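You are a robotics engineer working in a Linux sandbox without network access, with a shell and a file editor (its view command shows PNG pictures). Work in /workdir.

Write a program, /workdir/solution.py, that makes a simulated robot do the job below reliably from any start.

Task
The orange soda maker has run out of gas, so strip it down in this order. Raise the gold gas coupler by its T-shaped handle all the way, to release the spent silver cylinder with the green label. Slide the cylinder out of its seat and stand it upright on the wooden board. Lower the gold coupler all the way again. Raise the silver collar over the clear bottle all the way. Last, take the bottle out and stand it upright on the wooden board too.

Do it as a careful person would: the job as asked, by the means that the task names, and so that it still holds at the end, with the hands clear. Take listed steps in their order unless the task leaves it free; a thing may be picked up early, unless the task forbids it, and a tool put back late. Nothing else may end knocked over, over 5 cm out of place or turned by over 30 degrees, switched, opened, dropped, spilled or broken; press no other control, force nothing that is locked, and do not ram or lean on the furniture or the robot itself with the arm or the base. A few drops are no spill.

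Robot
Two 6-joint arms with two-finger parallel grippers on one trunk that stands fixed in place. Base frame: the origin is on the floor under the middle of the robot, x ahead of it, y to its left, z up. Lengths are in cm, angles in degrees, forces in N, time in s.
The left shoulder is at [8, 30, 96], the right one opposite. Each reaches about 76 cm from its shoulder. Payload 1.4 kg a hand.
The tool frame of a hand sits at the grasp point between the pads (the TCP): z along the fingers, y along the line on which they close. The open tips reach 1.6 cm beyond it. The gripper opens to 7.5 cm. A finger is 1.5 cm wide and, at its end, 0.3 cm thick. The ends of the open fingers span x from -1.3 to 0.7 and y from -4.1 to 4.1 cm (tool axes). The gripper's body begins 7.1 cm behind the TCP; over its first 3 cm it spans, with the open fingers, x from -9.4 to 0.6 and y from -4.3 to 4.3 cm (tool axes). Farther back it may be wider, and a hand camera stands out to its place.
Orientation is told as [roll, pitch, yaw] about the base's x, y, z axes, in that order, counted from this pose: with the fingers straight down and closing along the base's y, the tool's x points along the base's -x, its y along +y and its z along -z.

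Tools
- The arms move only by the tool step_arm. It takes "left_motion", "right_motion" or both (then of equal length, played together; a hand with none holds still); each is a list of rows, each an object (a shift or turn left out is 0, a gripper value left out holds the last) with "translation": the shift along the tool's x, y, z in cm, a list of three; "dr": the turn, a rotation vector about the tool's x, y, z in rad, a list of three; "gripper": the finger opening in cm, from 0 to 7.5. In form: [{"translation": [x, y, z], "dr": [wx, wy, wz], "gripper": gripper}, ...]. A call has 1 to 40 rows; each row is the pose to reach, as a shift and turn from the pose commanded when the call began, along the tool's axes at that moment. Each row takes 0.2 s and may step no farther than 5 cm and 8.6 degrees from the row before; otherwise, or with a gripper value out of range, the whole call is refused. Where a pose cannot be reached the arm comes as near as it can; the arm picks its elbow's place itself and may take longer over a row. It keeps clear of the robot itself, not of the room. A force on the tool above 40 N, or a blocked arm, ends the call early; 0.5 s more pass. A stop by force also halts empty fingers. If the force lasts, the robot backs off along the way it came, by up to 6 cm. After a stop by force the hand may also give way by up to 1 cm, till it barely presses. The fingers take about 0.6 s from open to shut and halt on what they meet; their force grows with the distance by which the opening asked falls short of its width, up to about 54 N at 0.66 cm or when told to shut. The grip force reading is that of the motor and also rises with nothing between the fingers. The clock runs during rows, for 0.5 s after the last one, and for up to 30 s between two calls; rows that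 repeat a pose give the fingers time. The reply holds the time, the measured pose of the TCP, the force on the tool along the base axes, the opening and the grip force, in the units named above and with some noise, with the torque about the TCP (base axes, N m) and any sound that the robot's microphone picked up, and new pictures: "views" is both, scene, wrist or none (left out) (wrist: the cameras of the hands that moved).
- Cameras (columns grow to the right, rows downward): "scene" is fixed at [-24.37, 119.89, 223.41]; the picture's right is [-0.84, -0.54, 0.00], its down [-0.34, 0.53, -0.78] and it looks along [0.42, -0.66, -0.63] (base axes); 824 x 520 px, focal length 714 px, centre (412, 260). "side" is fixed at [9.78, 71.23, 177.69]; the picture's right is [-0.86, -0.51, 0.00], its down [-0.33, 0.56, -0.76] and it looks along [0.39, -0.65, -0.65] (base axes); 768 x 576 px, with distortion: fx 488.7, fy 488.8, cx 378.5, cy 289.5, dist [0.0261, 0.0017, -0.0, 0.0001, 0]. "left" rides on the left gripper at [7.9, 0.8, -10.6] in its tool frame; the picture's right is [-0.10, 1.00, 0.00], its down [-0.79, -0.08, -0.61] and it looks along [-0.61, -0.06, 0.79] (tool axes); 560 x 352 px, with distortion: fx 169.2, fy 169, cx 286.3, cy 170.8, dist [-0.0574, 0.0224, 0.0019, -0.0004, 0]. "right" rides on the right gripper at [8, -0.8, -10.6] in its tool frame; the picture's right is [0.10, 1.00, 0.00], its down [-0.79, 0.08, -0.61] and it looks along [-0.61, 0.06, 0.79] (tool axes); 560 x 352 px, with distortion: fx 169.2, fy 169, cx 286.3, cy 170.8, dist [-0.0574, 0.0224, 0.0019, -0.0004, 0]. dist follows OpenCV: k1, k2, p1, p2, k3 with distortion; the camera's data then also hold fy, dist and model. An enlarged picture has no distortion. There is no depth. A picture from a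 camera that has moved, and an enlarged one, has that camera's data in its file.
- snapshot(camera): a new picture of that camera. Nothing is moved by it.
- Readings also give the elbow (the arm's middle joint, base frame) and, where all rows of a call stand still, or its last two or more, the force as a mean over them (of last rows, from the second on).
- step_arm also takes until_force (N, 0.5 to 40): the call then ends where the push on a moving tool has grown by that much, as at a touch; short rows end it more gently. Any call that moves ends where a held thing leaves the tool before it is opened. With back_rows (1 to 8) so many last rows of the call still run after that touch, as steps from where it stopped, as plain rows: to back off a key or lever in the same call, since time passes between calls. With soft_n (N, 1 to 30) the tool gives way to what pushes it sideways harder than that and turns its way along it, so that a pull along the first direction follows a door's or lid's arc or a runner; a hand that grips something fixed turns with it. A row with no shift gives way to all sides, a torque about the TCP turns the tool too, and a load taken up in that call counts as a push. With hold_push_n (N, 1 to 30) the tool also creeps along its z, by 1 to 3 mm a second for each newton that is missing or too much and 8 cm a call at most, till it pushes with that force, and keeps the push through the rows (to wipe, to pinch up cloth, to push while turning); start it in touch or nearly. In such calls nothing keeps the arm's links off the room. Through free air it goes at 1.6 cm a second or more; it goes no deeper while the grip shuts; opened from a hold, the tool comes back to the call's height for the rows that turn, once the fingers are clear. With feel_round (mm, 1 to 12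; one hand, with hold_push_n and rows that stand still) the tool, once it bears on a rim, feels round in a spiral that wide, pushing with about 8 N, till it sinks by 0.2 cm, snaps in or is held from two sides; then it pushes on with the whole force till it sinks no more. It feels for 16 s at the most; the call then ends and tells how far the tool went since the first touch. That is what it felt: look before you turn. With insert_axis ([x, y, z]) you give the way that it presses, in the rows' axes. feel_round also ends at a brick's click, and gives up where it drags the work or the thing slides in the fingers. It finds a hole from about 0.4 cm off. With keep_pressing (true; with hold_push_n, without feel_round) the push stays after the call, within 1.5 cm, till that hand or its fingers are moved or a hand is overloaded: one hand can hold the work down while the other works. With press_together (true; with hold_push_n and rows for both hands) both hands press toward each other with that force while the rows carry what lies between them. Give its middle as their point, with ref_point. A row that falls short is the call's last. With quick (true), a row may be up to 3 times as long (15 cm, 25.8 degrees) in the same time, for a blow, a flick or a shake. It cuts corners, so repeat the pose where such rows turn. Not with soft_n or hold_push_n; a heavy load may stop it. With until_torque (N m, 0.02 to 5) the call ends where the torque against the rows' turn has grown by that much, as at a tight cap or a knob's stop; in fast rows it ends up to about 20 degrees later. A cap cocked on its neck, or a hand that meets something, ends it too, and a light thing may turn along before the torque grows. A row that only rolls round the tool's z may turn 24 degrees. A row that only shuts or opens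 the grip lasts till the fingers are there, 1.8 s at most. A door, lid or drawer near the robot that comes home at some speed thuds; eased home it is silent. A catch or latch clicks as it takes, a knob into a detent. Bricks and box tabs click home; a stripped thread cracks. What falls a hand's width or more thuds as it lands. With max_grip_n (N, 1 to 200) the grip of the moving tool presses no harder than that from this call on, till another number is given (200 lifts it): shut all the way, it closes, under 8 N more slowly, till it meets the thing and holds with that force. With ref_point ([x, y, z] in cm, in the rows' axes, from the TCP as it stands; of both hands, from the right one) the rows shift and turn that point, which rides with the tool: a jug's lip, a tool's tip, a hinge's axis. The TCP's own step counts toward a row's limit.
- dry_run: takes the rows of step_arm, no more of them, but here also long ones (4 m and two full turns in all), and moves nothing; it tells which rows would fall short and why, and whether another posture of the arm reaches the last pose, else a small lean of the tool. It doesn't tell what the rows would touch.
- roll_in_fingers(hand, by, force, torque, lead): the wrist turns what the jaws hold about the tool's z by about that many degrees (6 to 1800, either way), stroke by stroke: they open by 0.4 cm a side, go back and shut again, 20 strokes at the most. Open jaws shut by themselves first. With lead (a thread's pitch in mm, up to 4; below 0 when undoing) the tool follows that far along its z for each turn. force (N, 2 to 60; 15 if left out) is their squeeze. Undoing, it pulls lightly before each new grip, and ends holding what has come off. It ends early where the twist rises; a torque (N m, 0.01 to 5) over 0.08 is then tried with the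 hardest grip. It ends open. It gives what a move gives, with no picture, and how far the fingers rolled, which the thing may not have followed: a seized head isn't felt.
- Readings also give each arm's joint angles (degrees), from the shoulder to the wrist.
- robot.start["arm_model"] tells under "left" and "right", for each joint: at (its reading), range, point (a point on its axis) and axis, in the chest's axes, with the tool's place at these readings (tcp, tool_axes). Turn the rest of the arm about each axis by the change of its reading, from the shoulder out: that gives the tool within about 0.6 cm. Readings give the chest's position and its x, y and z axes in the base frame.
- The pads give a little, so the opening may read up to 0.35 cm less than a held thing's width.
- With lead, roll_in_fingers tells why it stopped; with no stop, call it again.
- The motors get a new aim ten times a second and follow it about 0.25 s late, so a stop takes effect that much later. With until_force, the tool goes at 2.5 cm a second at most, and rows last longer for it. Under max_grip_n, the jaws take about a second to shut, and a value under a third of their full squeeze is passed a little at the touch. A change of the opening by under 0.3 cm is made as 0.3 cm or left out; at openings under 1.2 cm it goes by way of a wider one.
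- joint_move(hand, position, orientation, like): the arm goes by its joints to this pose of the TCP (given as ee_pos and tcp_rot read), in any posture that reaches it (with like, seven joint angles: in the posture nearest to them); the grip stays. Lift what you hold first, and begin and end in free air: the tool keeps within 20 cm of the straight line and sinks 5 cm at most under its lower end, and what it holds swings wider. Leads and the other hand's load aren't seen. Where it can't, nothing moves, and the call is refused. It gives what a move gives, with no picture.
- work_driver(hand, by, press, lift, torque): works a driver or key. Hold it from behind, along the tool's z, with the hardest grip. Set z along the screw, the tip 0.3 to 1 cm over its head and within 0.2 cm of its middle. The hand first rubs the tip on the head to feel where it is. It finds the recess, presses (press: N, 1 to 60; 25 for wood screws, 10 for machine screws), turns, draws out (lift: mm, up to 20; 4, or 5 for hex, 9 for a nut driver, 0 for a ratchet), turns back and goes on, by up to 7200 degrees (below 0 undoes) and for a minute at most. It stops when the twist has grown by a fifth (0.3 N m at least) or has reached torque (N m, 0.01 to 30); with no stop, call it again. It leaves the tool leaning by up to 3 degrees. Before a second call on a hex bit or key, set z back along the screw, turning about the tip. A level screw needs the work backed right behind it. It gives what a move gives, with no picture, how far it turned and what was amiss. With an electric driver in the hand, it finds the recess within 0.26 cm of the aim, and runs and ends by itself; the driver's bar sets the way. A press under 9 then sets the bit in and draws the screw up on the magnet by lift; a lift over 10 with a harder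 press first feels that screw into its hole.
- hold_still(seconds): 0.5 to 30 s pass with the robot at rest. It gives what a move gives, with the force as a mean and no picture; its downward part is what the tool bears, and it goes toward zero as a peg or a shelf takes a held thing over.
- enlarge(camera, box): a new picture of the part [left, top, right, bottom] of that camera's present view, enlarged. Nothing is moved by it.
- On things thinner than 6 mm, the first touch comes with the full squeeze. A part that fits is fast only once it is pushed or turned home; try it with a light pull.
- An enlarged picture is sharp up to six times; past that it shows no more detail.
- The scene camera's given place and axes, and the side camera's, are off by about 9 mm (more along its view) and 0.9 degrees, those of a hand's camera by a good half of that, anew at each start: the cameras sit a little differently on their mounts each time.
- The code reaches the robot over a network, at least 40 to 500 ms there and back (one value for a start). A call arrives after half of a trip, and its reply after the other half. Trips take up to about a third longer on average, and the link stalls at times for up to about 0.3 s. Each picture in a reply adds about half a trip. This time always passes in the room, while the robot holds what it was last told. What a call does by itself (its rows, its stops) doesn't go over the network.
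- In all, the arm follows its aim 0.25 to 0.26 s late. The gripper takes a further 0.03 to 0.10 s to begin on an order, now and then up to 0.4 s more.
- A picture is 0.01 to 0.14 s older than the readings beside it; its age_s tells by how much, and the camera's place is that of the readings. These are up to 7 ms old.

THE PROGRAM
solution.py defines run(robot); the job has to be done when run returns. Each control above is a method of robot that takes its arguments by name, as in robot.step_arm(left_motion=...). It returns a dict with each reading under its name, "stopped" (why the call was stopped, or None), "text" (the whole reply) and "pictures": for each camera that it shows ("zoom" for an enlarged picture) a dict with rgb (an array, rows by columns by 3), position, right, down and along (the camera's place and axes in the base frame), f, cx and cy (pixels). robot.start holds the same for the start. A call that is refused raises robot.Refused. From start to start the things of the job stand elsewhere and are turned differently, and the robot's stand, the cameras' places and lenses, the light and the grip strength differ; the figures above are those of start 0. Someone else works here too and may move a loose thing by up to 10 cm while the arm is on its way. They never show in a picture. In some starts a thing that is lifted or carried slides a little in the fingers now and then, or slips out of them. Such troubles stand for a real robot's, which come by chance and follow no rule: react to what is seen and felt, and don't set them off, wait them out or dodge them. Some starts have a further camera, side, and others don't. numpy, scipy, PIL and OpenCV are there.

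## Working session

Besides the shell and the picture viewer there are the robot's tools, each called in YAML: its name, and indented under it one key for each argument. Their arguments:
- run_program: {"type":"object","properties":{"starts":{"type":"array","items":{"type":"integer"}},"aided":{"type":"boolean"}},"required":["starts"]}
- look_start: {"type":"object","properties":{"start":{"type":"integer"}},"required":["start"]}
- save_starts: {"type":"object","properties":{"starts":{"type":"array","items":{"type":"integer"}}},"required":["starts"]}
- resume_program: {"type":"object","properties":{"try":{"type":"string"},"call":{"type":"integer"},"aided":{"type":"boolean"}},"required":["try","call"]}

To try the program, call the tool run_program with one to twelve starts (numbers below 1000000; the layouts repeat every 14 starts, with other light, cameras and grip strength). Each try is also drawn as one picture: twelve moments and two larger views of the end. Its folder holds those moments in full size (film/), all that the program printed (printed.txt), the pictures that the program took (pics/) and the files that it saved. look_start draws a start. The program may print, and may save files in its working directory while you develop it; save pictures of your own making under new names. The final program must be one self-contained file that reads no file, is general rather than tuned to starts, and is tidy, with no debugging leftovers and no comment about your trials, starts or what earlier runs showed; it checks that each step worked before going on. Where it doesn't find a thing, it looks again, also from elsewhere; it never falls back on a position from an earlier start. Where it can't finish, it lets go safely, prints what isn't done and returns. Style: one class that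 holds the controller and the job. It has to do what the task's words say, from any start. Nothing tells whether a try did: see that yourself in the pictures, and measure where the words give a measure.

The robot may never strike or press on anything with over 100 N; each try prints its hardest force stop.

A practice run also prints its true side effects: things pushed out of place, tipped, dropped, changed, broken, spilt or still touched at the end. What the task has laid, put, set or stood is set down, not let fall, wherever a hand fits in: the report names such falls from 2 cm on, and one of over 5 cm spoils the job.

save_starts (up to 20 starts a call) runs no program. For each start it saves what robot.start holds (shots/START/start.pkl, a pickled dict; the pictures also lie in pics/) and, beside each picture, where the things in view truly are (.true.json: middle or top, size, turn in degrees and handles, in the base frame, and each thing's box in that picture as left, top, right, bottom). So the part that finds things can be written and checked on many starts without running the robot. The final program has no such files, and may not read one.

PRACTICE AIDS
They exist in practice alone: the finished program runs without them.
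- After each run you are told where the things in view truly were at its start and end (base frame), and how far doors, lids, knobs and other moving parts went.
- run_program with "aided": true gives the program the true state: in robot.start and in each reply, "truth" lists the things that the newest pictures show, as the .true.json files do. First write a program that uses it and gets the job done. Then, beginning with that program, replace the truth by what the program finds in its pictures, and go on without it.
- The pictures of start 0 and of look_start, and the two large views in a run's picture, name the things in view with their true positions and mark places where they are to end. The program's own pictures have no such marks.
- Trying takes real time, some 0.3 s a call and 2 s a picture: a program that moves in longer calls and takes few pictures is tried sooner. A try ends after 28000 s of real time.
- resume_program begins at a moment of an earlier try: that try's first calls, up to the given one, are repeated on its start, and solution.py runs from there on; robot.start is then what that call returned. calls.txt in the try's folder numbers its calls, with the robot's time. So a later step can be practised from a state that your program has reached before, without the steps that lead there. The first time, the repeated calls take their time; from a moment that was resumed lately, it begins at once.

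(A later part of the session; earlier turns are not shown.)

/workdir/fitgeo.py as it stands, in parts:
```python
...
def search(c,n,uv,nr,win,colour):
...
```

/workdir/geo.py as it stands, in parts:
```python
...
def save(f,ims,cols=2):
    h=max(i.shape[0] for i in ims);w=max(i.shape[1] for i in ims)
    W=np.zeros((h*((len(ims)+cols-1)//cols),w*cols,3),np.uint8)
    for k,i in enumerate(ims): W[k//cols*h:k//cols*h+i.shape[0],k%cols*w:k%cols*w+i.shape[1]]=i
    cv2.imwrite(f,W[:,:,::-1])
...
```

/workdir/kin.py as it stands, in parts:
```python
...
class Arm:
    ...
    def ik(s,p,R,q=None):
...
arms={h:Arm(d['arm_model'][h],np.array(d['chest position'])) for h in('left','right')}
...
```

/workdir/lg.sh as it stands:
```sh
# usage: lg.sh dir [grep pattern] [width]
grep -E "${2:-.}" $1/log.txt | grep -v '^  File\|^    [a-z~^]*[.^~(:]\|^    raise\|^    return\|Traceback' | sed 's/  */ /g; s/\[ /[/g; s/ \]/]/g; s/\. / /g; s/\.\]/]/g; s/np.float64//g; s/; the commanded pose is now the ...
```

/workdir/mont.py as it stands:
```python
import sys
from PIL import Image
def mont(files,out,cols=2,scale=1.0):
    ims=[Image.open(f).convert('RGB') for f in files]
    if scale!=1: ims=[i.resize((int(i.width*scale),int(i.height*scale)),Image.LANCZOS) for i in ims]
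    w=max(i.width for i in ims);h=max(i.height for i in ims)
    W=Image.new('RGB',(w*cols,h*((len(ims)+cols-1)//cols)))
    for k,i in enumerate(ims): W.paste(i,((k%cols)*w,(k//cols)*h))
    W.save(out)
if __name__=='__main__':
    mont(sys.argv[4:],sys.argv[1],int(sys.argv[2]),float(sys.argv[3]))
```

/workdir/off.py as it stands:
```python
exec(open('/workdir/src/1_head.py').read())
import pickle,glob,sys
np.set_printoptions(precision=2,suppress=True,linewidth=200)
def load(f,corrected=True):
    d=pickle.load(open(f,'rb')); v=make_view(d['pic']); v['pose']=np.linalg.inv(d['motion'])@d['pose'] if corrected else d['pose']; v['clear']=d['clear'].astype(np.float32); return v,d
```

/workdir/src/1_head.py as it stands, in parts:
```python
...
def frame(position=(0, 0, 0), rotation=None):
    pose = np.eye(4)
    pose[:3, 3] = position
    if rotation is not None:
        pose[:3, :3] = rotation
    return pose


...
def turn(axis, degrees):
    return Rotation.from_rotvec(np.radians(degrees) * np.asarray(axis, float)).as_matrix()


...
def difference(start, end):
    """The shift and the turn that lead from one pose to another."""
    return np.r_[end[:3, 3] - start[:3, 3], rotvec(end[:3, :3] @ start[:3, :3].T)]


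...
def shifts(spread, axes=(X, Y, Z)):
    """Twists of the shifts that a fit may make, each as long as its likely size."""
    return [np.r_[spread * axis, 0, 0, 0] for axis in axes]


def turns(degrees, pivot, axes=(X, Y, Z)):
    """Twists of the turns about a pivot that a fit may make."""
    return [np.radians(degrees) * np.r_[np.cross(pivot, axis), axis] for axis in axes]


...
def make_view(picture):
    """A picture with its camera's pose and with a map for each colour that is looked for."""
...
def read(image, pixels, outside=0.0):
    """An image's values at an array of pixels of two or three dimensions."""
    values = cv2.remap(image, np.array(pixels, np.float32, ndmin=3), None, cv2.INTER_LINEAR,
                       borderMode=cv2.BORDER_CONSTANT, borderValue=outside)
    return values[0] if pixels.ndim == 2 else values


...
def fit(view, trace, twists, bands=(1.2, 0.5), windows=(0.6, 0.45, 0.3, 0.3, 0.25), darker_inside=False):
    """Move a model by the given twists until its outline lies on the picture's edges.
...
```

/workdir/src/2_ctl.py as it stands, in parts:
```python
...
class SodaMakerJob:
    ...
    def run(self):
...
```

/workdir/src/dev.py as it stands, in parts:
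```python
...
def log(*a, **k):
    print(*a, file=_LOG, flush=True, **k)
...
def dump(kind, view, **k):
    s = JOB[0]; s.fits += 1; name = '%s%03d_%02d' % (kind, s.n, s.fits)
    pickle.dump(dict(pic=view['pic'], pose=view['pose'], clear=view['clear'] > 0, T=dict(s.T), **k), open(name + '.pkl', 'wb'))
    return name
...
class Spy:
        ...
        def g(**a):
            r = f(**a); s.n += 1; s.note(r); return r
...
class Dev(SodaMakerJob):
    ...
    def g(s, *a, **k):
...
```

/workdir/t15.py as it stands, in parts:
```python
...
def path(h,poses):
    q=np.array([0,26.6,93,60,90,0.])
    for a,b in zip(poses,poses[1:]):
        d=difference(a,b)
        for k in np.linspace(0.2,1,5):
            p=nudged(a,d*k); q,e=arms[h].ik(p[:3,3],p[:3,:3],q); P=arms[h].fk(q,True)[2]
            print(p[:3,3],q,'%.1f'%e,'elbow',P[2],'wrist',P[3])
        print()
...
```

```bash
cd /workdir && python3 mont.py a.png 2 0.7 runs/024_start3/fit226_84.jpg runs/024_start3/fit222_83.jpg runs/024_start3/fit261_94.jpg runs/024_start3/fit257_93.jpg; sh lg.sh runs/024_start9 '^>> (move|stand|grasp)|!!|done drive|thing|seen| fit' 150 | grep -v 'setback in \(move\|grasp\|pick\)' | sed 's/cyl\[[^]]*\]t0//' | awk '/move_slider collar/{p=1} p' | cut -c1-125 | head -70
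```

```text
>> move_slider collar 4.5 @152
 fit155_49 share 0.62 moved [-0.8 0.3 1] [-1 1.6 -0.7] 0.3s
>> grasp right column @155
 fit160_50 share 0.62 moved [-0.3 -0.7 -0.4] [-0.4 -1 -0] 0.2s
 fit166_51 share 0.68 moved [0 0.2 0.1] [-0.3 0.2 -0.3] 0.3s
>> grasp left collar @166
 fit172_52 share 0.72 moved [-0.9 0.5 -0.4] [-1.2 -8 4.6] 0.3s
 fit177_53 share 0.72 moved [-0.2 0.2 0.2] [0.1 0 0.1] 0.4s
 done drive True {'coupler': 0.0, 'collar': 4.5} {'coupler': 24.0, 'collar': 15.0} | m[53.2 -9.1]t0 y0 cp -0.0 col -0.0  bot[
 fit199_54 share 0.58 moved [1.9 -1.5 2.1] [-6.8 3.8 -0.2] 0.2s
 seen 2.19 | m[53.1 -9.1]t0 y0 cp -0.0 col 0.0  bot[0 6.2 1.5]t0
 fit201_55 share 0.72 moved [0 0.1 0] [0 0 0.4] 0.3s
 fit202_56 share 0.67 moved [0 0 0] [0 0 0.5] 0.3s
 thing202_59 cylinder at [6 38.1 2.2] q0.84 true [5.9 38.9 2.2] 0.5s
 thing202_60 cylinder at [5.9 38.6 2.2] q0.86 true [5.9 38.9 2.2] 0.5s
>> move_slider collar 4.5 @202
 fit205_61 share 0.58 moved [-0.1 0.1 -0.3] [0.6 -0.6 -0.5] 0.3s
>> grasp right column @205
 fit209_62 share 0.59 moved [-0.2 -0.7 0.6] [-0.8 0.7 0] 0.3s
 fit216_63 share 0.60 moved [0.5 0.4 -0.6] [-0.5 -1.4 -0.8] 0.3s
>> grasp left collar @216
 fit219_64 share 0.38 moved [-1.6 -1.1 0.9] [3.8 -8 -0.1] 0.3s
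 fit224_65 share 0.75 moved [0 0 0] [0 0 0] 0.3s
 fit225_66 share 0.66 moved [0 -0 0] [0 0 0] 0.3s
 thing225_69 cylinder at [6 38.1 2.2] q0.83 true [5.9 38.9 2.2] 0.5s
 thing225_70 cylinder at [5.9 38.6 2.2] q0.87 true [5.9 38.9 2.2] 0.5s
>> move_slider collar 4.5 @225
 fit228_71 share 0.56 moved [-0 -0 -0] [-0.2 -0 0.1] 0.4s
>> grasp right column @228
 fit233_72 share 0.60 moved [0.1 -0.7 1.9] [-0.3 2 -0.5] 0.3s
 fit241_73 share 0.62 moved [-0.5 0.6 -0] [-0.3 -0.9 -0.4] 0.5s
>> grasp left collar @241
 fit245_74 share 0.44 moved [-1.1 -0.9 1] [3.7 -7.2 1.4] 0.3s
 fit250_75 share 0.75 moved [0 0 0] [0 0 0] 0.3s
 fit251_76 share 0.67 moved [-0 0 0] [0 0 -0.1] 0.3s
 thing251_79 cylinder at [6.1 38.1 2.2] q0.83 true [5.9 38.9 2.2] 0.5s
 thing251_80 cylinder at [6 38.6 2.2] q0.86 true [5.9 38.9 2.2] 0.5s
>> move_slider collar 4.5 @251
 fit254_81 share 0.57 moved [-0 0.1 0.2] [-0.2 0.2 -0.3] 0.3s
>> grasp right column @254
 fit259_82 share 0.64 moved [-0.2 -0.7 0.2] [-0.7 0.2 0.1] 0.3s
 fit269_83 share 0.59 moved [-0 0 -0.1] [-0 -0.3 -0.1] 0.2s
>> grasp left collar @269
 fit273_84 share 0.60 moved [-1.1 0.5 -1.6] [-2.1 -7 2.1] 0.2s
 fit277_85 share 0.70 moved [-0.5 0.3 0.1] [-0.5 -0.1 0.4] 0.3s
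 fit290_86 share 0.72 moved [0.7 -2.1 0] [0 0 -4.2] 0.3s
 fit291_87 share 0.67 moved [0.7 -2.1 0] [0 0 -4] 0.3s
 thing291_90 cylinder at [2.5 40.5 2.2] q0.84 true [2.3 41.4 2.2] 0.4s
 thing291_91 cylinder at [2.3 41.1 2.2] q0.85 true [2.3 41.4 2.2] 0.4s
>> move_slider collar 4.5 @291
 fit294_92 share 0.61 moved [0.3 -0.3 -0.1] [0.1 0.1 0.4] 0.3s
>> grasp right column @294
 fit300_93 share 0.52 moved [-0.5 -0.4 0.6] [-0.5 0.7 -2] 0.3s
 fit310_94 share 0.69 moved [-0.4 -0.4 -1.4] [-0.9 -2.6 1.4] 0.2s
>> grasp left collar @310
 fit314_95 share 0.66 moved [-0.9 0.8 -0.4] [-0.3 -6.7 4.8] 0.3s
 fit317_96 share 0.68 moved [-0.4 0.2 0.2] [-0.6 -0.2 0.4] 0.3s
 fit331_97 share 0.73 moved [0.1 0 0] [0 0 -0.2] 0.3s
 fit332_98 share 0.63 moved [0.1 0 0] [0 0 -0.3] 0.3s
 thing332_101 cylinder at [2.2 40.5 2.2] q0.86 true [2.2 41.3 2.2] 0.5s
 thing332_102 cylinder at [2.1 41 2.2] q0.87 true [2.2 41.3 2.2] 0.4s
>> move_slider collar 4.5 @332
 fit335_103 share 0.61 moved [0 -0.1 0.1] [-0.4 0 0.3] 0.3s
>> grasp right column @335
 fit340_104 share 0.55 moved [-0.4 -0.4 0.7] [-0.4 0.7 -1.3] 0.3s
 fit350_105 share 0.61 moved [-0.1 0.1 0.1] [-0.2 0.2 -0.3] 0.2s
>> grasp left collar @350
 fit355_106 share 0.66 moved [-0.9 0.7 -0.4] [-0.6 -7.1 4.8] 0.3s
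 fit359_107 share 0.66 moved [-0.3 0.2 0.1] [-0.4 -0.1 0.4] 0.3s
 fit376_108 share 0.72 moved [0.6 -2 0] [0 0 -4.1] 0.3s
```

View /workdir/a.png

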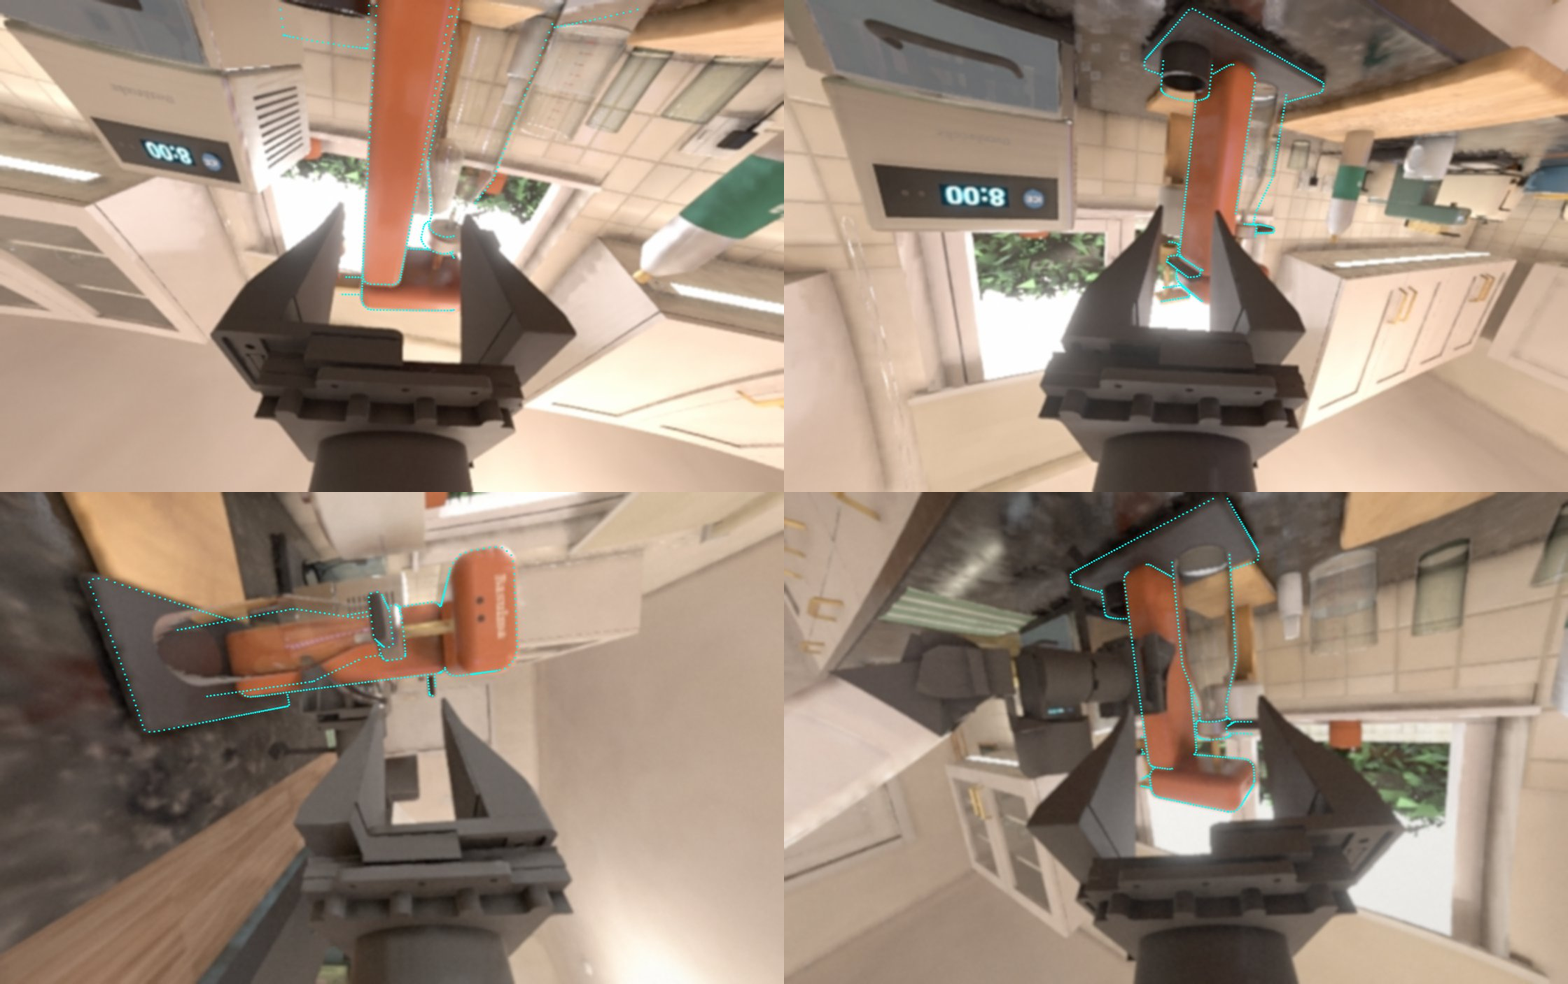

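```bash
cd /workdir && cat > t16.py <<'E'
exec(open('off.py').read())
from kin import arms
np.set_printoptions(precision=1,suppress=True,linewidth=200)
NOM={'left':([7.9,.8,-10.6],[-.1,1,0],[-.79,-.08,-.61],[-.61,-.06,.79]),'right':([8,-.8,-10.6],[.1,1,0],[-.79,.08,-.61],[-.61,.06,.79])}
def mounts(n):
    s=pickle.load(open('shots/%d/start.pkl'%n,'rb')); out={}
    for h in('left','right'):
        R=Rotation.from_euler('xyz',s[h+'_tcp_rot'],degrees=True).as_matrix()@np.diag([-1,1,-1]); P=frame(s[h+'_ee_pos'],R)
        v=make_view(s['pictures'][h]); v['pose']=np.linalg.inv(P)@v['pose']
        m,_=fit(v,finger_outline,shifts(.5)+turns(.25,v['pose'][:3,3]),bands=(.3,.15),windows=(.25,.2,.1,.1),darker_inside=True)
        out[h]=(v['pose'],np.linalg.inv(m)@v['pose'])
    return out
def rows(run):
    n=int(run.split('start')[1]); mt=mounts(n); L=open(run+'/log.txt').read()
    for f in sorted(glob.glob(run+'/fit*.pkl')):
        d=pickle.load(open(f,'rb'))
        if len(d['twists'])!=6 or d['pose'][2,3]>60 or len(d['solids'])<6: continue
        call=int(f.split('fit')[1][:3]); h={'l':'left','r':'right'}[re.search(r'^%d \d+s (\w)'%call,L,re.M)[1]]
        m=d['T']['soda maker']; M=frame(np.array(m['centre'])-18.5*Z,turn(Z,m['yaw']-180))
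        told=make_view(d['pic'])['pose']@np.linalg.inv(mt[h][0]); true=M@np.linalg.inv(d['motion'])@d['pose']@np.linalg.inv(mt[h][1])
        yield f,h,told,true,d['share'],M
if __name__=='__main__':
  R=list(rows(sys.argv[1]))
  for hh in('right','left'):
   for f,h,told,true,sh,M in R[:int(sys.argv[2])]:
    if h!=hh: continue
    e=difference(told,true); q=arms[h].ik(told[:3,3],told[:3,:3])[0]
    print(f[-10:-4],h[0],'%.2f'%sh,'q',q.round().astype(int),'dp',e[:3],'world',np.degrees(e[3:]),'tool',np.degrees(told[:3,:3].T@e[3:]))
E
python3 t16.py runs/024_start9 22; python3 t16.py runs/024_start3 12
```

```text
022_07 r 0.56 q [-11 -42 119  44  54 -19] dp [-0.4 -0.6 -0.5] world [-2.2 -3.7  1.4] tool [ 0.3 -2.2 -3.9]
028_08 r 0.69 q [-14 -23 123  -9  24 -87] dp [-0.3 -0.1  0.6] world [-1.5 -3.6  0.1] tool [ 1.  -0.1 -3.8]
033_09 r 0.66 q [ -6 -16 120 -12  30 -88] dp [-0.4 -0.2  0.5] world [-1.  -3.9  0.5] tool [ 1.4 -0.5 -3.8]
059_10 r 0.62 q [-17 -38 121  41  48 -20] dp [-1.5 -0.2  0.8] world [-3.3 -0.8 -0.3] tool [ 1.7  0.9 -2.8]
065_15 r 0.62 q [-16 -38 123  38  49 -19] dp [-1.2 -0.4 -0.6] world [-2.4 -2.9 -0. ] tool [ 1.4 -1.4 -3.2]
071_16 r 0.59 q [-23   5 113 -15   6  -8] dp [-0.3 -0.  -0.7] world [-0.1 -4.3 -0.5] tool [ 0.5 -2.  -3.8]
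075_17 r 0.64 q [-13   7 114 -24  17  -3] dp [ 0.3 -0.2  0.2] world [-2.  -3.3  4.5] tool [-4.3  0.3 -4. ]
126_39 r 0.57 q [-14 -36 116  44  53 -18] dp [-1.  -0.6 -0.2] world [-2.7 -2.4  0.4] tool [ 1.1 -0.8 -3.4]
130_40 r 0.68 q [-14 -21 109   5  23 -90] dp [-0.6 -0.   0.6] world [-1.6 -3.7 -0.4] tool [ 1.   0.4 -3.9]
135_41 r 0.71 q [ -6 -16 108   0  30 -88] dp [-0.7 -0.6  0.5] world [-0.8 -4.2 -0.1] tool [ 1.8  0.  -3.9]
149_42 r 0.68 q [-16 -38 122  40  50 -18] dp [-1.3 -0.6  0.3] world [-2.9 -1.7  0.7] tool [ 0.8 -0.1 -3.3]
155_49 r 0.62 q [-15 -33 118  39  50 -20] dp [-1.  -0.7 -0.7] world [-1.9 -3.3  0.5] tool [ 0.9 -1.9 -3.2]
160_50 r 0.62 q [ 50 -16 142 -33 139   5] dp [-0.7  0.  -0.3] world [-2.7 -1.  -0.7] tool [ 0.7 -1.  -2.7]
205_61 r 0.58 q [-14 -33 115  43  52 -20] dp [-1.1 -0.7 -0.4] world [-2.4 -2.7  0.7] tool [ 0.9 -1.2 -3.4]
209_62 r 0.59 q [ 50 -16 143 -36 139   5] dp [-0.8  0.1 -1. ] world [-2.6 -1.8 -0.9] tool [ 0.8 -1.8 -2.6]
008_05 l 0.69 q [ 50 -27 116  28 108   9] dp [ 0.9  1.1 -2.7] world [ 4.8  2.3 -0.3] tool [-1.   4.4  2.9]
012_06 l 0.75 q [ 71  25 102 -49 160  -9] dp [ 1.9  0.3 -2.3] world [6.7 0.6 0.1] tool [0.3 0.7 6.7]
166_51 l 0.68 q [ 53 -24 113  24 112  12] dp [ 0.8  0.8 -2.9] world [5.1 2.1 0.2] tool [-1.6  4.2  3.1]
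172_52 l 0.72 q [ 13 -10 118 -16  31 -89] dp [ 1.6  0.3 -2.6] world [ 1.3  4.4 -0. ] tool [ 2.6  0.  -3.8]
177_53 l 0.72 q [ 18  -3 118 -30  39 -91] dp [ 1.9  0.2 -2.8] world [1.  4.5 0. ] tool [ 2.6  0.  -3.8]
199_54 l 0.58 q [ 57 -23 109  34 118  10] dp [ 0.2  1.8 -4.8] world [ 2.6 -1.9 -0.2] tool [-1.2 -0.5  3. ]
216_63 l 0.60 q [ 53 -18 100  36 111  14] dp [-0.3  1.5 -4.2] world [ 3.  -0.6  0.3] tool [-1.6  0.9  2.5]
022_07 r 0.62 q [ -8 -21 110  31  57 -18] dp [ 0.4 -0.3 -1.1] world [-1.7  0.7 -0.7] tool [ 1.1  1.5 -0.7]
026_08 r 0.68 q [-11  -1 104 -11  22 -92] dp [ 1.2  0.1 -0.4] world [ 0.5  0.2 -0.8] tool [0.3 0.8 0.4]
031_09 r 0.75 q [ -5   2 104 -16  30 -91] dp [ 1.2 -0.1 -0.5] world [ 0.6  0.4 -1.1] tool [0.3 1.1 0.6]
055_10 r 0.66 q [-10 -21 112  28  55 -19] dp [ 0.4 -0.1 -1. ] world [-1.6  0.9 -0.5] tool [ 0.8  1.5 -0.7]
061_15 r 0.71 q [ -8 -27 114  29  62 -13] dp [ 0.3 -0.3 -1. ] world [-1.7  1.  -0.8] tool [ 1.3  1.6 -0.8]
064_16 r 0.68 q [-20  16 104 -35  14   6] dp [ 0.8  0.2 -1.2] world [ 1.   0.2 -2.3] tool [ 2.3 -0.8  0.7]
069_17 r 0.69 q [-11  21  96 -25  21  -3] dp [ 1.6 -0.1 -0.7] world [-0.4  1.   3.4] tool [-3.4  0.9  0.6]
089_25 r 0.65 q [-10 -24 112  29  57 -15] dp [ 0.5 -0.4 -1.1] world [-1.6  0.7 -0.5] tool [ 0.9  1.3 -0.8]
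093_26 r 0.69 q [-20  16 104 -37  14   7] dp [ 1.2  0.2 -1.2] world [ 1.3 -0.2 -1.3] tool [ 1.3 -1.2  0.5]
096_27 r 0.68 q [-11  20  98 -24  21  -4] dp [ 2.  -0.1 -0.6] world [-0.7  1.1  5. ] tool [-5.   1.1  0.4]
008_05 l 0.59 q [ 37 -11 105  22  98   3] dp [-1.3 -0.5 -1.9] world [-1.3 -3.8  1.1] tool [-1.4 -3.9  0.1]
012_06 l 0.57 q [ 56  32  82 -17 144   5] dp [-0.4 -0.4 -0.7] world [ 0.8 -1.4  0.7] tool [-0.8 -1.4  0.8]
```

```bash
cd /workdir && cat > t17.py <<'E'
exec(open('t16.py').read().split("def rows")[0])
import os
def rows(run):
    n=int(run.split('start')[1]); mt=mounts(n); L=open(run+'/log.txt').read()
    for f in sorted(glob.glob(run+'/fit*.pkl')):
        d=pickle.load(open(f,'rb'))
        if len(d['twists'])!=6 or d['pose'][2,3]>60 or len(d['solids'])<6: continue
        call=int(f.split('fit')[1][:3]); g=re.search(r'^%d \d+s (\w).*\| m\[ *(\S+) +(\S+) *\]t\S+ y(\S+)'%call,L,re.M); h={'l':'left','r':'right'}[g[1]]
        M=frame([float(g[2]),float(g[3]),91],turn(Z,float(g[4])))
        told=make_view(d['pic'])['pose']@np.linalg.inv(mt[h][0]); true=M@np.linalg.inv(d['motion'])@d['pose']@np.linalg.inv(mt[h][1])
        yield f,h,told,true,d['share'],M
def jac(h,told):
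    q=arms[h].ik(told[:3,3],told[:3,:3])[0]; p,R,P,A=arms[h].fk(q,True)
    return q,np.vstack([np.radians(1)*np.cross(A,p-P).T,A.T])
if __name__=='__main__':
 for run in sys.argv[2:]:
  R=list(rows(run))
  for hh in('right','left'):
    S=[(f,)+jac(h,told)+(difference(told,true)*[1,1,1,57.3,57.3,57.3],) for f,h,told,true,sh,M in R if h==hh and sh>.5]
    if len(S)<4: continue
    J=np.vstack([s[2] for s in S]); e=np.concatenate([s[3] for s in S]); w0=np.tile([1/.3]*3+[1/1.]*3,len(S)); w=w0
    for _ in range(6):
        dq=np.linalg.solve((J*w[:,None]**2).T@J+np.eye(6)/9,(J*w[:,None]**2).T@e); r=(e-J@dq).reshape(-1,6)
        w=w0*np.repeat(1/np.sqrt(1+((r*w0[:6])**2).sum(1)/12),6)
    print(run[5:],hh[0],len(S),'dq',dq,'med|res|',np.median(np.abs(r),0),'90%',np.percentile(np.abs(r),85,0))
    if sys.argv[1]=='v':
        for s,x in zip(S,r): print('   ',s[0][-10:-4],s[1].round().astype(int),x)
E
python3 t17.py q runs/023_start[0235689] runs/024_start* runs/022_start*; python3 t17.py v runs/023_start0
```

```text
023_start0 r 14 dq [-0.4 -0.7  0.4  0.5 -1.3 -1.7] med|res| [0.1 0.2 0.4 0.5 0.5 0.6] 90% [0.3 0.4 0.7 0.9 0.9 0.9]
023_start0 l 17 dq [ 0.1 -0.4  2.4 -0.8  1.3 -0.2] med|res| [0.6 0.5 0.3 0.7 1.  0.4] 90% [1.2 0.8 1.2 1.7 2.7 1.2]
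023_start2 r 12 dq [ 0.5  0.5  0.5  1.2  1.6 -0.5] med|res| [0.5 0.2 0.3 0.3 0.3 1. ] 90% [0.9 0.4 0.5 0.8 0.7 1.1]
023_start2 l 15 dq [-0.3 -0.9  1.4  0.3 -0.6 -1. ] med|res| [0.1 0.3 0.1 0.4 0.6 0.8] 90% [0.9 0.8 0.3 0.9 1.  1.3]
023_start3 r 4 dq [ 0.8  1.  -0.1  0.3  2.3 -0.9] med|res| [0.2 0.2 0.3 0.5 0.1 0.3] 90% [0.3 0.3 0.4 0.9 0.5 0.6]
023_start5 r 7 dq [-0.3 -3.3  3.6 -2.8 -0.8 -4.1] med|res| [0.2 0.1 0.2 0.4 0.8 0.5] 90% [0.9 0.1 0.8 1.  1.  0.7]
023_start6 r 5 dq [ 0.4 -0.3  0.4  0.7  1.2 -1.9] med|res| [0.1 0.  0.1 0.1 0.1 0.3] 90% [0.3 0.3 0.3 0.2 0.3 0.4]
023_start8 r 7 dq [ 0.  -2.3  3.  -1.5  1.7 -1.8] med|res| [0.1 0.1 0.3 0.6 0.6 0.3] 90% [0.7 0.3 0.6 1.2 1.  0.5]
023_start9 r 7 dq [-0.5 -1.2  1.2 -0.3 -0.5 -3.8] med|res| [0.4 0.1 0.4 0.9 0.6 0.2] 90% [0.7 0.4 0.4 1.1 1.1 1.7]
024_start3 r 18 dq [ 0.8  1.1 -0.2  0.9  2.3 -1.4] med|res| [0.3 0.1 0.4 0.3 0.5 0.6] 90% [0.9 0.3 0.5 1.  0.8 2.6]
024_start3 l 8 dq [ 0.4 -1.5  3.1 -2.   0.4 -0.9] med|res| [0.2 0.5 0.4 0.5 0.9 0.6] 90% [1.2 0.9 1.2 1.8 2.9 1.5]
024_start9 r 27 dq [-0.4 -2.1  1.7  0.1 -0.  -3.2] med|res| [0.4 0.4 0.3 0.4 1.1 0.5] 90% [0.6 1.  1.1 0.7 2.  1. ]
024_start9 l 27 dq [-1.3  2.8 -0.7  3.6 -0.6 -1.2] med|res| [0.3 0.4 0.3 0.5 0.6 0.6] 90% [0.5 0.7 1.4 1.8 3.  1.2]
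022_start1 r 14 dq [ 0.  -2.8  1.6  0.5  0.8 -2.8] med|res| [0.5 0.2 0.2 0.4 0.5 0.8] 90% [0.7 0.5 0.7 0.7 1.2 1. ]
022_start1 l 17 dq [ 0.1 -0.3  1.7 -1.1  0.2 -1. ] med|res| [0.8 0.6 0.6 0.4 1.2 0.9] 90% [2.  1.4 0.9 1.9 2.  2.2]
022_start4 r 14 dq [-0.5 -1.   1.7 -1.1  0.3  6.5] med|res| [0.3 0.2 0.3 0.6 0.4 0.4] 90% [0.7 0.6 0.6 1.  1.3 0.6]
022_start4 l 17 dq [ 0.3 -0.9  1.5  0.1 -0.1 -4.8] med|res| [0.3 0.6 0.4 0.3 0.9 1.1] 90% [0.8 1.2 1.5 1.6 2.  1.8]
023_start0 r 14 dq [-0.4 -0.7  0.4  0.5 -1.3 -1.7] med|res| [0.1 0.2 0.4 0.5 0.5 0.6] 90% [0.3 0.4 0.7 0.9 0.9 0.9]
    013_03 [  0 -17 104  30  65 -13] [-0.2 -0.3 -0.4  0.2 -1.2  0.2]
    017_04 [ -2  -1 108 -20  34 -86] [-0.   0.  -0.1  0.4 -0.2  0.1]
    021_05 [  4   5 102 -16  40 -89] [-0.  -0.3 -0.1  0.7 -0.4  0.2]
    041_06 [  2 -19 111  26  65 -12] [ 0.1 -0.1 -0.1 -0.2 -0.5  0.7]
    042_07 [  2 -19 111  26  65 -12] [ 0.1 -0.2 -0.3 -0.  -0.7  0.7]
    047_08 [-11  21 103 -32  22   1] [ 0.2 -0.  -0.8  1.1 -0.5  0.8]
    049_09 [ -4  25  95 -29  29   0] [ 0.2 -0.1 -0.7  0.9 -0.1  0.8]
    092_23 [  2 -19 110  27  67 -11] [-0.5  0.2  0.7 -0.6  0.7 -1.4]
    096_24 [ -4   0  97  -9  30 -87] [-0.1  0.5 -0.1 -0.3  0.  -0.8]
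    098_25 [  2   5  90  -6  38 -88] [-0.5 -0.8 -0.3  1.2 -0.9 -0.5]
    114_26 [  2 -18 111  27  65 -12] [-0.1  0.4  0.3 -0.5  0.5 -0.6]
    115_27 [  2 -18 111  27  65 -12] [-0.   0.3  0.5 -0.6  0.7 -0.4]
    118_28 [  0 -19 114  22  65 -11] [-0.3  0.2  0.4 -0.5  0.5 -1.1]
    121_29 [ 42  11 128 -51 132   1] [ 0.   0.1  0.7 -0.1  1.  -0.1]
023_start0 l 17 dq [ 0.1 -0.4  2.4 -0.8  1.3 -0.2] med|res| [0.6 0.5 0.3 0.7 1.  0.4] 90% [1.2 0.8 1.2 1.7 2.7 1.2]
    003_01 [ 28 -11 100  25  91  -1] [-0.4 -0.1 -0.3 -0.9 -1.3  0.1]
    007_02 [ 54  26 101 -37 143   0] [ 0.3 -0.6 -0.2  0.7 -0.8 -0.3]
    071_13 [-36 -26  99  71  48 -40] [ 0.1  1.5 -0.2 -0.6 -0.5 -1.3]
    075_14 [  5   1 130 -43  34   1] [-0.   0.5  0.1  0.9  0.4  0.1]
    077_16 [ 11   8 124 -45  37   1] [ 0.7  0.   0.2  0.8 -0.2 -0.9]
    089_20 [-36 -28 102  70  46 -43] [-1.1  0.9 -0.2 -0.3 -1.   0.3]
    090_21 [-36 -28 102  70  46 -43] [-1.2  0.8 -0.2 -0.3 -1.   0.4]
    127_30 [ 27  -9 102  22  87  -2] [-0.5 -0.5 -1.1 -1.6 -2.5  1.2]
    131_31 [  3  10  98 -11  27 -96] [ 0.4  0.1  0.8 -0.2 -0.4 -0.3]
    134_32 [  6  20  94 -24  28 -90] [ 0.6  0.7  0.9  2.1  0.1 -0.2]
    158_33 [ 32 -14 111  16  97   1] [-1.3  0.4 -1.6 -2.6 -4.   0.2]
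    159_34 [ 32 -14 111  16  97   1] [-0.7 -0.7 -1.3 -1.5 -2.9  1.5]
    161_35 [26 -9 98 29 85 -1] [-1.1 -0.7 -1.3 -1.9 -3.   1.4]
    165_36 [ 36   7 109 -37 114  -5] [ 0.2 -0.4 -0.  -0.7 -0.7 -0.6]
    169_37 [ 35  19 100 -42 113  -6] [ 0.2 -0.6  0.2 -0.2 -0.  -0.7]
    192_41 [-34 -27 103  67  50 -40] [-1.2  0.2 -1.  -0.2 -2.1  0.4]
    193_42 [-34 -27 103  67  50 -40] [-1.3  0.4 -0.8 -0.1 -2.   0.3]
```

```bash
cd /workdir && cat > t18.py <<'E'
exec(open('t17.py').read().split("if __name__")[0])
if not os.path.exists('errs.pkl'):
    D=[]
    for run in sorted(glob.glob('runs/023_*')+glob.glob('runs/022_*')+glob.glob('runs/024_*')):
        R=list(rows(run))
        for hh in('right','left'):
            D.append([(f,told,M)+jac(h,told)+(difference(told,true)*[1,1,1,57.3,57.3,57.3],) for f,h,told,true,sh,M in R if h==hh and sh>.5][:14])
    pickle.dump(D,open('errs.pkl','wb'))
D=pickle.load(open('errs.pkl','rb'))
def sim(mode,sig=(.7,1.5,1.8,1.8,1.3,3.5),qn=.3,rn=(.3,.8)):
    rng=np.random.default_rng(0); out=[]
    for S in D*3:
        off=np.r_[rng.normal(0,1,3),rng.normal(0,.7)]; x=np.zeros(10); s=np.r_[sig,1.2,1.2,1.2,1]; P=np.diag(s**2); last=None
        for i,(f,told,M,q,J,e) in enumerate(S):
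            G=np.c_[np.vstack([np.eye(3),np.zeros((3,3))]),np.r_[np.radians(1)*np.cross(Z,told[:3,3]-M[:3,3]),Z]]
            H=np.c_[J,G]; e=e+G@off; Rm=np.diag([rn[0]**2]*3+[rn[1]**2]*3)
            if mode=='old': pred=np.zeros(6) if last is None else np.r_[last[1][:3],told[:3,:3]@last[0][:3,:3].T@last[1][3:]]
            elif mode=='world': pred=np.zeros(6) if last is None else last[1]
            else: pred=H@x
            if last is not None and np.abs(q-last[2]).max()>25: out.append(np.r_[np.linalg.norm((e-pred)[:3]),np.linalg.norm((e-pred)[3:]),i])
            if mode=='kacz': Pk=np.diag(s**2)*(1 if i==0 else .16)
            elif mode=='ekf': Pk=P+np.diag(s**2)*qn**2
            else: Pk=P
            K=Pk@H.T@np.linalg.inv(H@Pk@H.T+Rm); x=x+K@(e-H@x); P=Pk-K@H@Pk; last=(told,e,q)
    o=np.array(out); a=o[o[:,2]<3]
    print(mode,qn,'all med',np.median(o[:,:2],0),'p90',np.percentile(o[:,:2],90,0),'max',o[:,:2].max(0),'| early med',np.median(a[:,:2],0),'p90',np.percentile(a[:,:2],90,0),'max',a[:,:2].max(0))
sim('old');sim('world');sim('kacz');sim('ekf',qn=.3);sim('ekf',qn=.15);sim('ekf',qn=.05)
E
python3 t18.py
```

```text
old 0.3 all med [1.2 2.4] p90 [2.1 5.7] max [ 4.5 11.2] | early med [1.3 2.3] p90 [2.3 5.2] max [ 4.5 11.2]
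world 0.3 all med [1.2 2.5] p90 [2.1 4.7] max [4.5 9.6] | early med [1.3 2.2] p90 [2.3 3.9] max [4.5 9.6]
kacz 0.3 all med [1.  1.6] p90 [2.  3.3] max [3.3 5. ] | early med [1.  1.5] p90 [2.2 3. ] max [3.3 3.9]
ekf 0.3 all med [1.  1.6] p90 [2.1 3.4] max [3.4 5. ] | early med [1.  1.5] p90 [2.2 2.8] max [2.6 4. ]
ekf 0.15 all med [0.9 1.5] p90 [1.9 2.9] max [3.5 5. ] | early med [1.  1.5] p90 [2.2 2.6] max [2.6 3.9]
ekf 0.05 all med [0.9 1.4] p90 [1.8 2.8] max [3.4 5.2] | early med [1.  1.5] p90 [2.2 2.6] max [2.6 3.9]
```

```bash
cd /workdir && python3 - <<'E'
from PIL import Image
fs=['runs/023_start0/fit003_01.jpg','runs/023_start0/fit158_33.jpg','runs/024_start9/fit216_63.jpg']
W=Image.new('RGB',(1560,620))
for i,f in enumerate(fs): W.paste(Image.open(f).crop((380,0,800,500)).resize((520,620),Image.LANCZOS),(520*i,0))
W.save('a.png')
E
python3 mont.py b.png 2 0.5 runs/024_start3/fit117_31.jpg runs/024_start3/fit118_32.jpg runs/024_start9/fit201_55.jpg runs/024_start9/fit202_56.jpg
```

```text
(no output)
```

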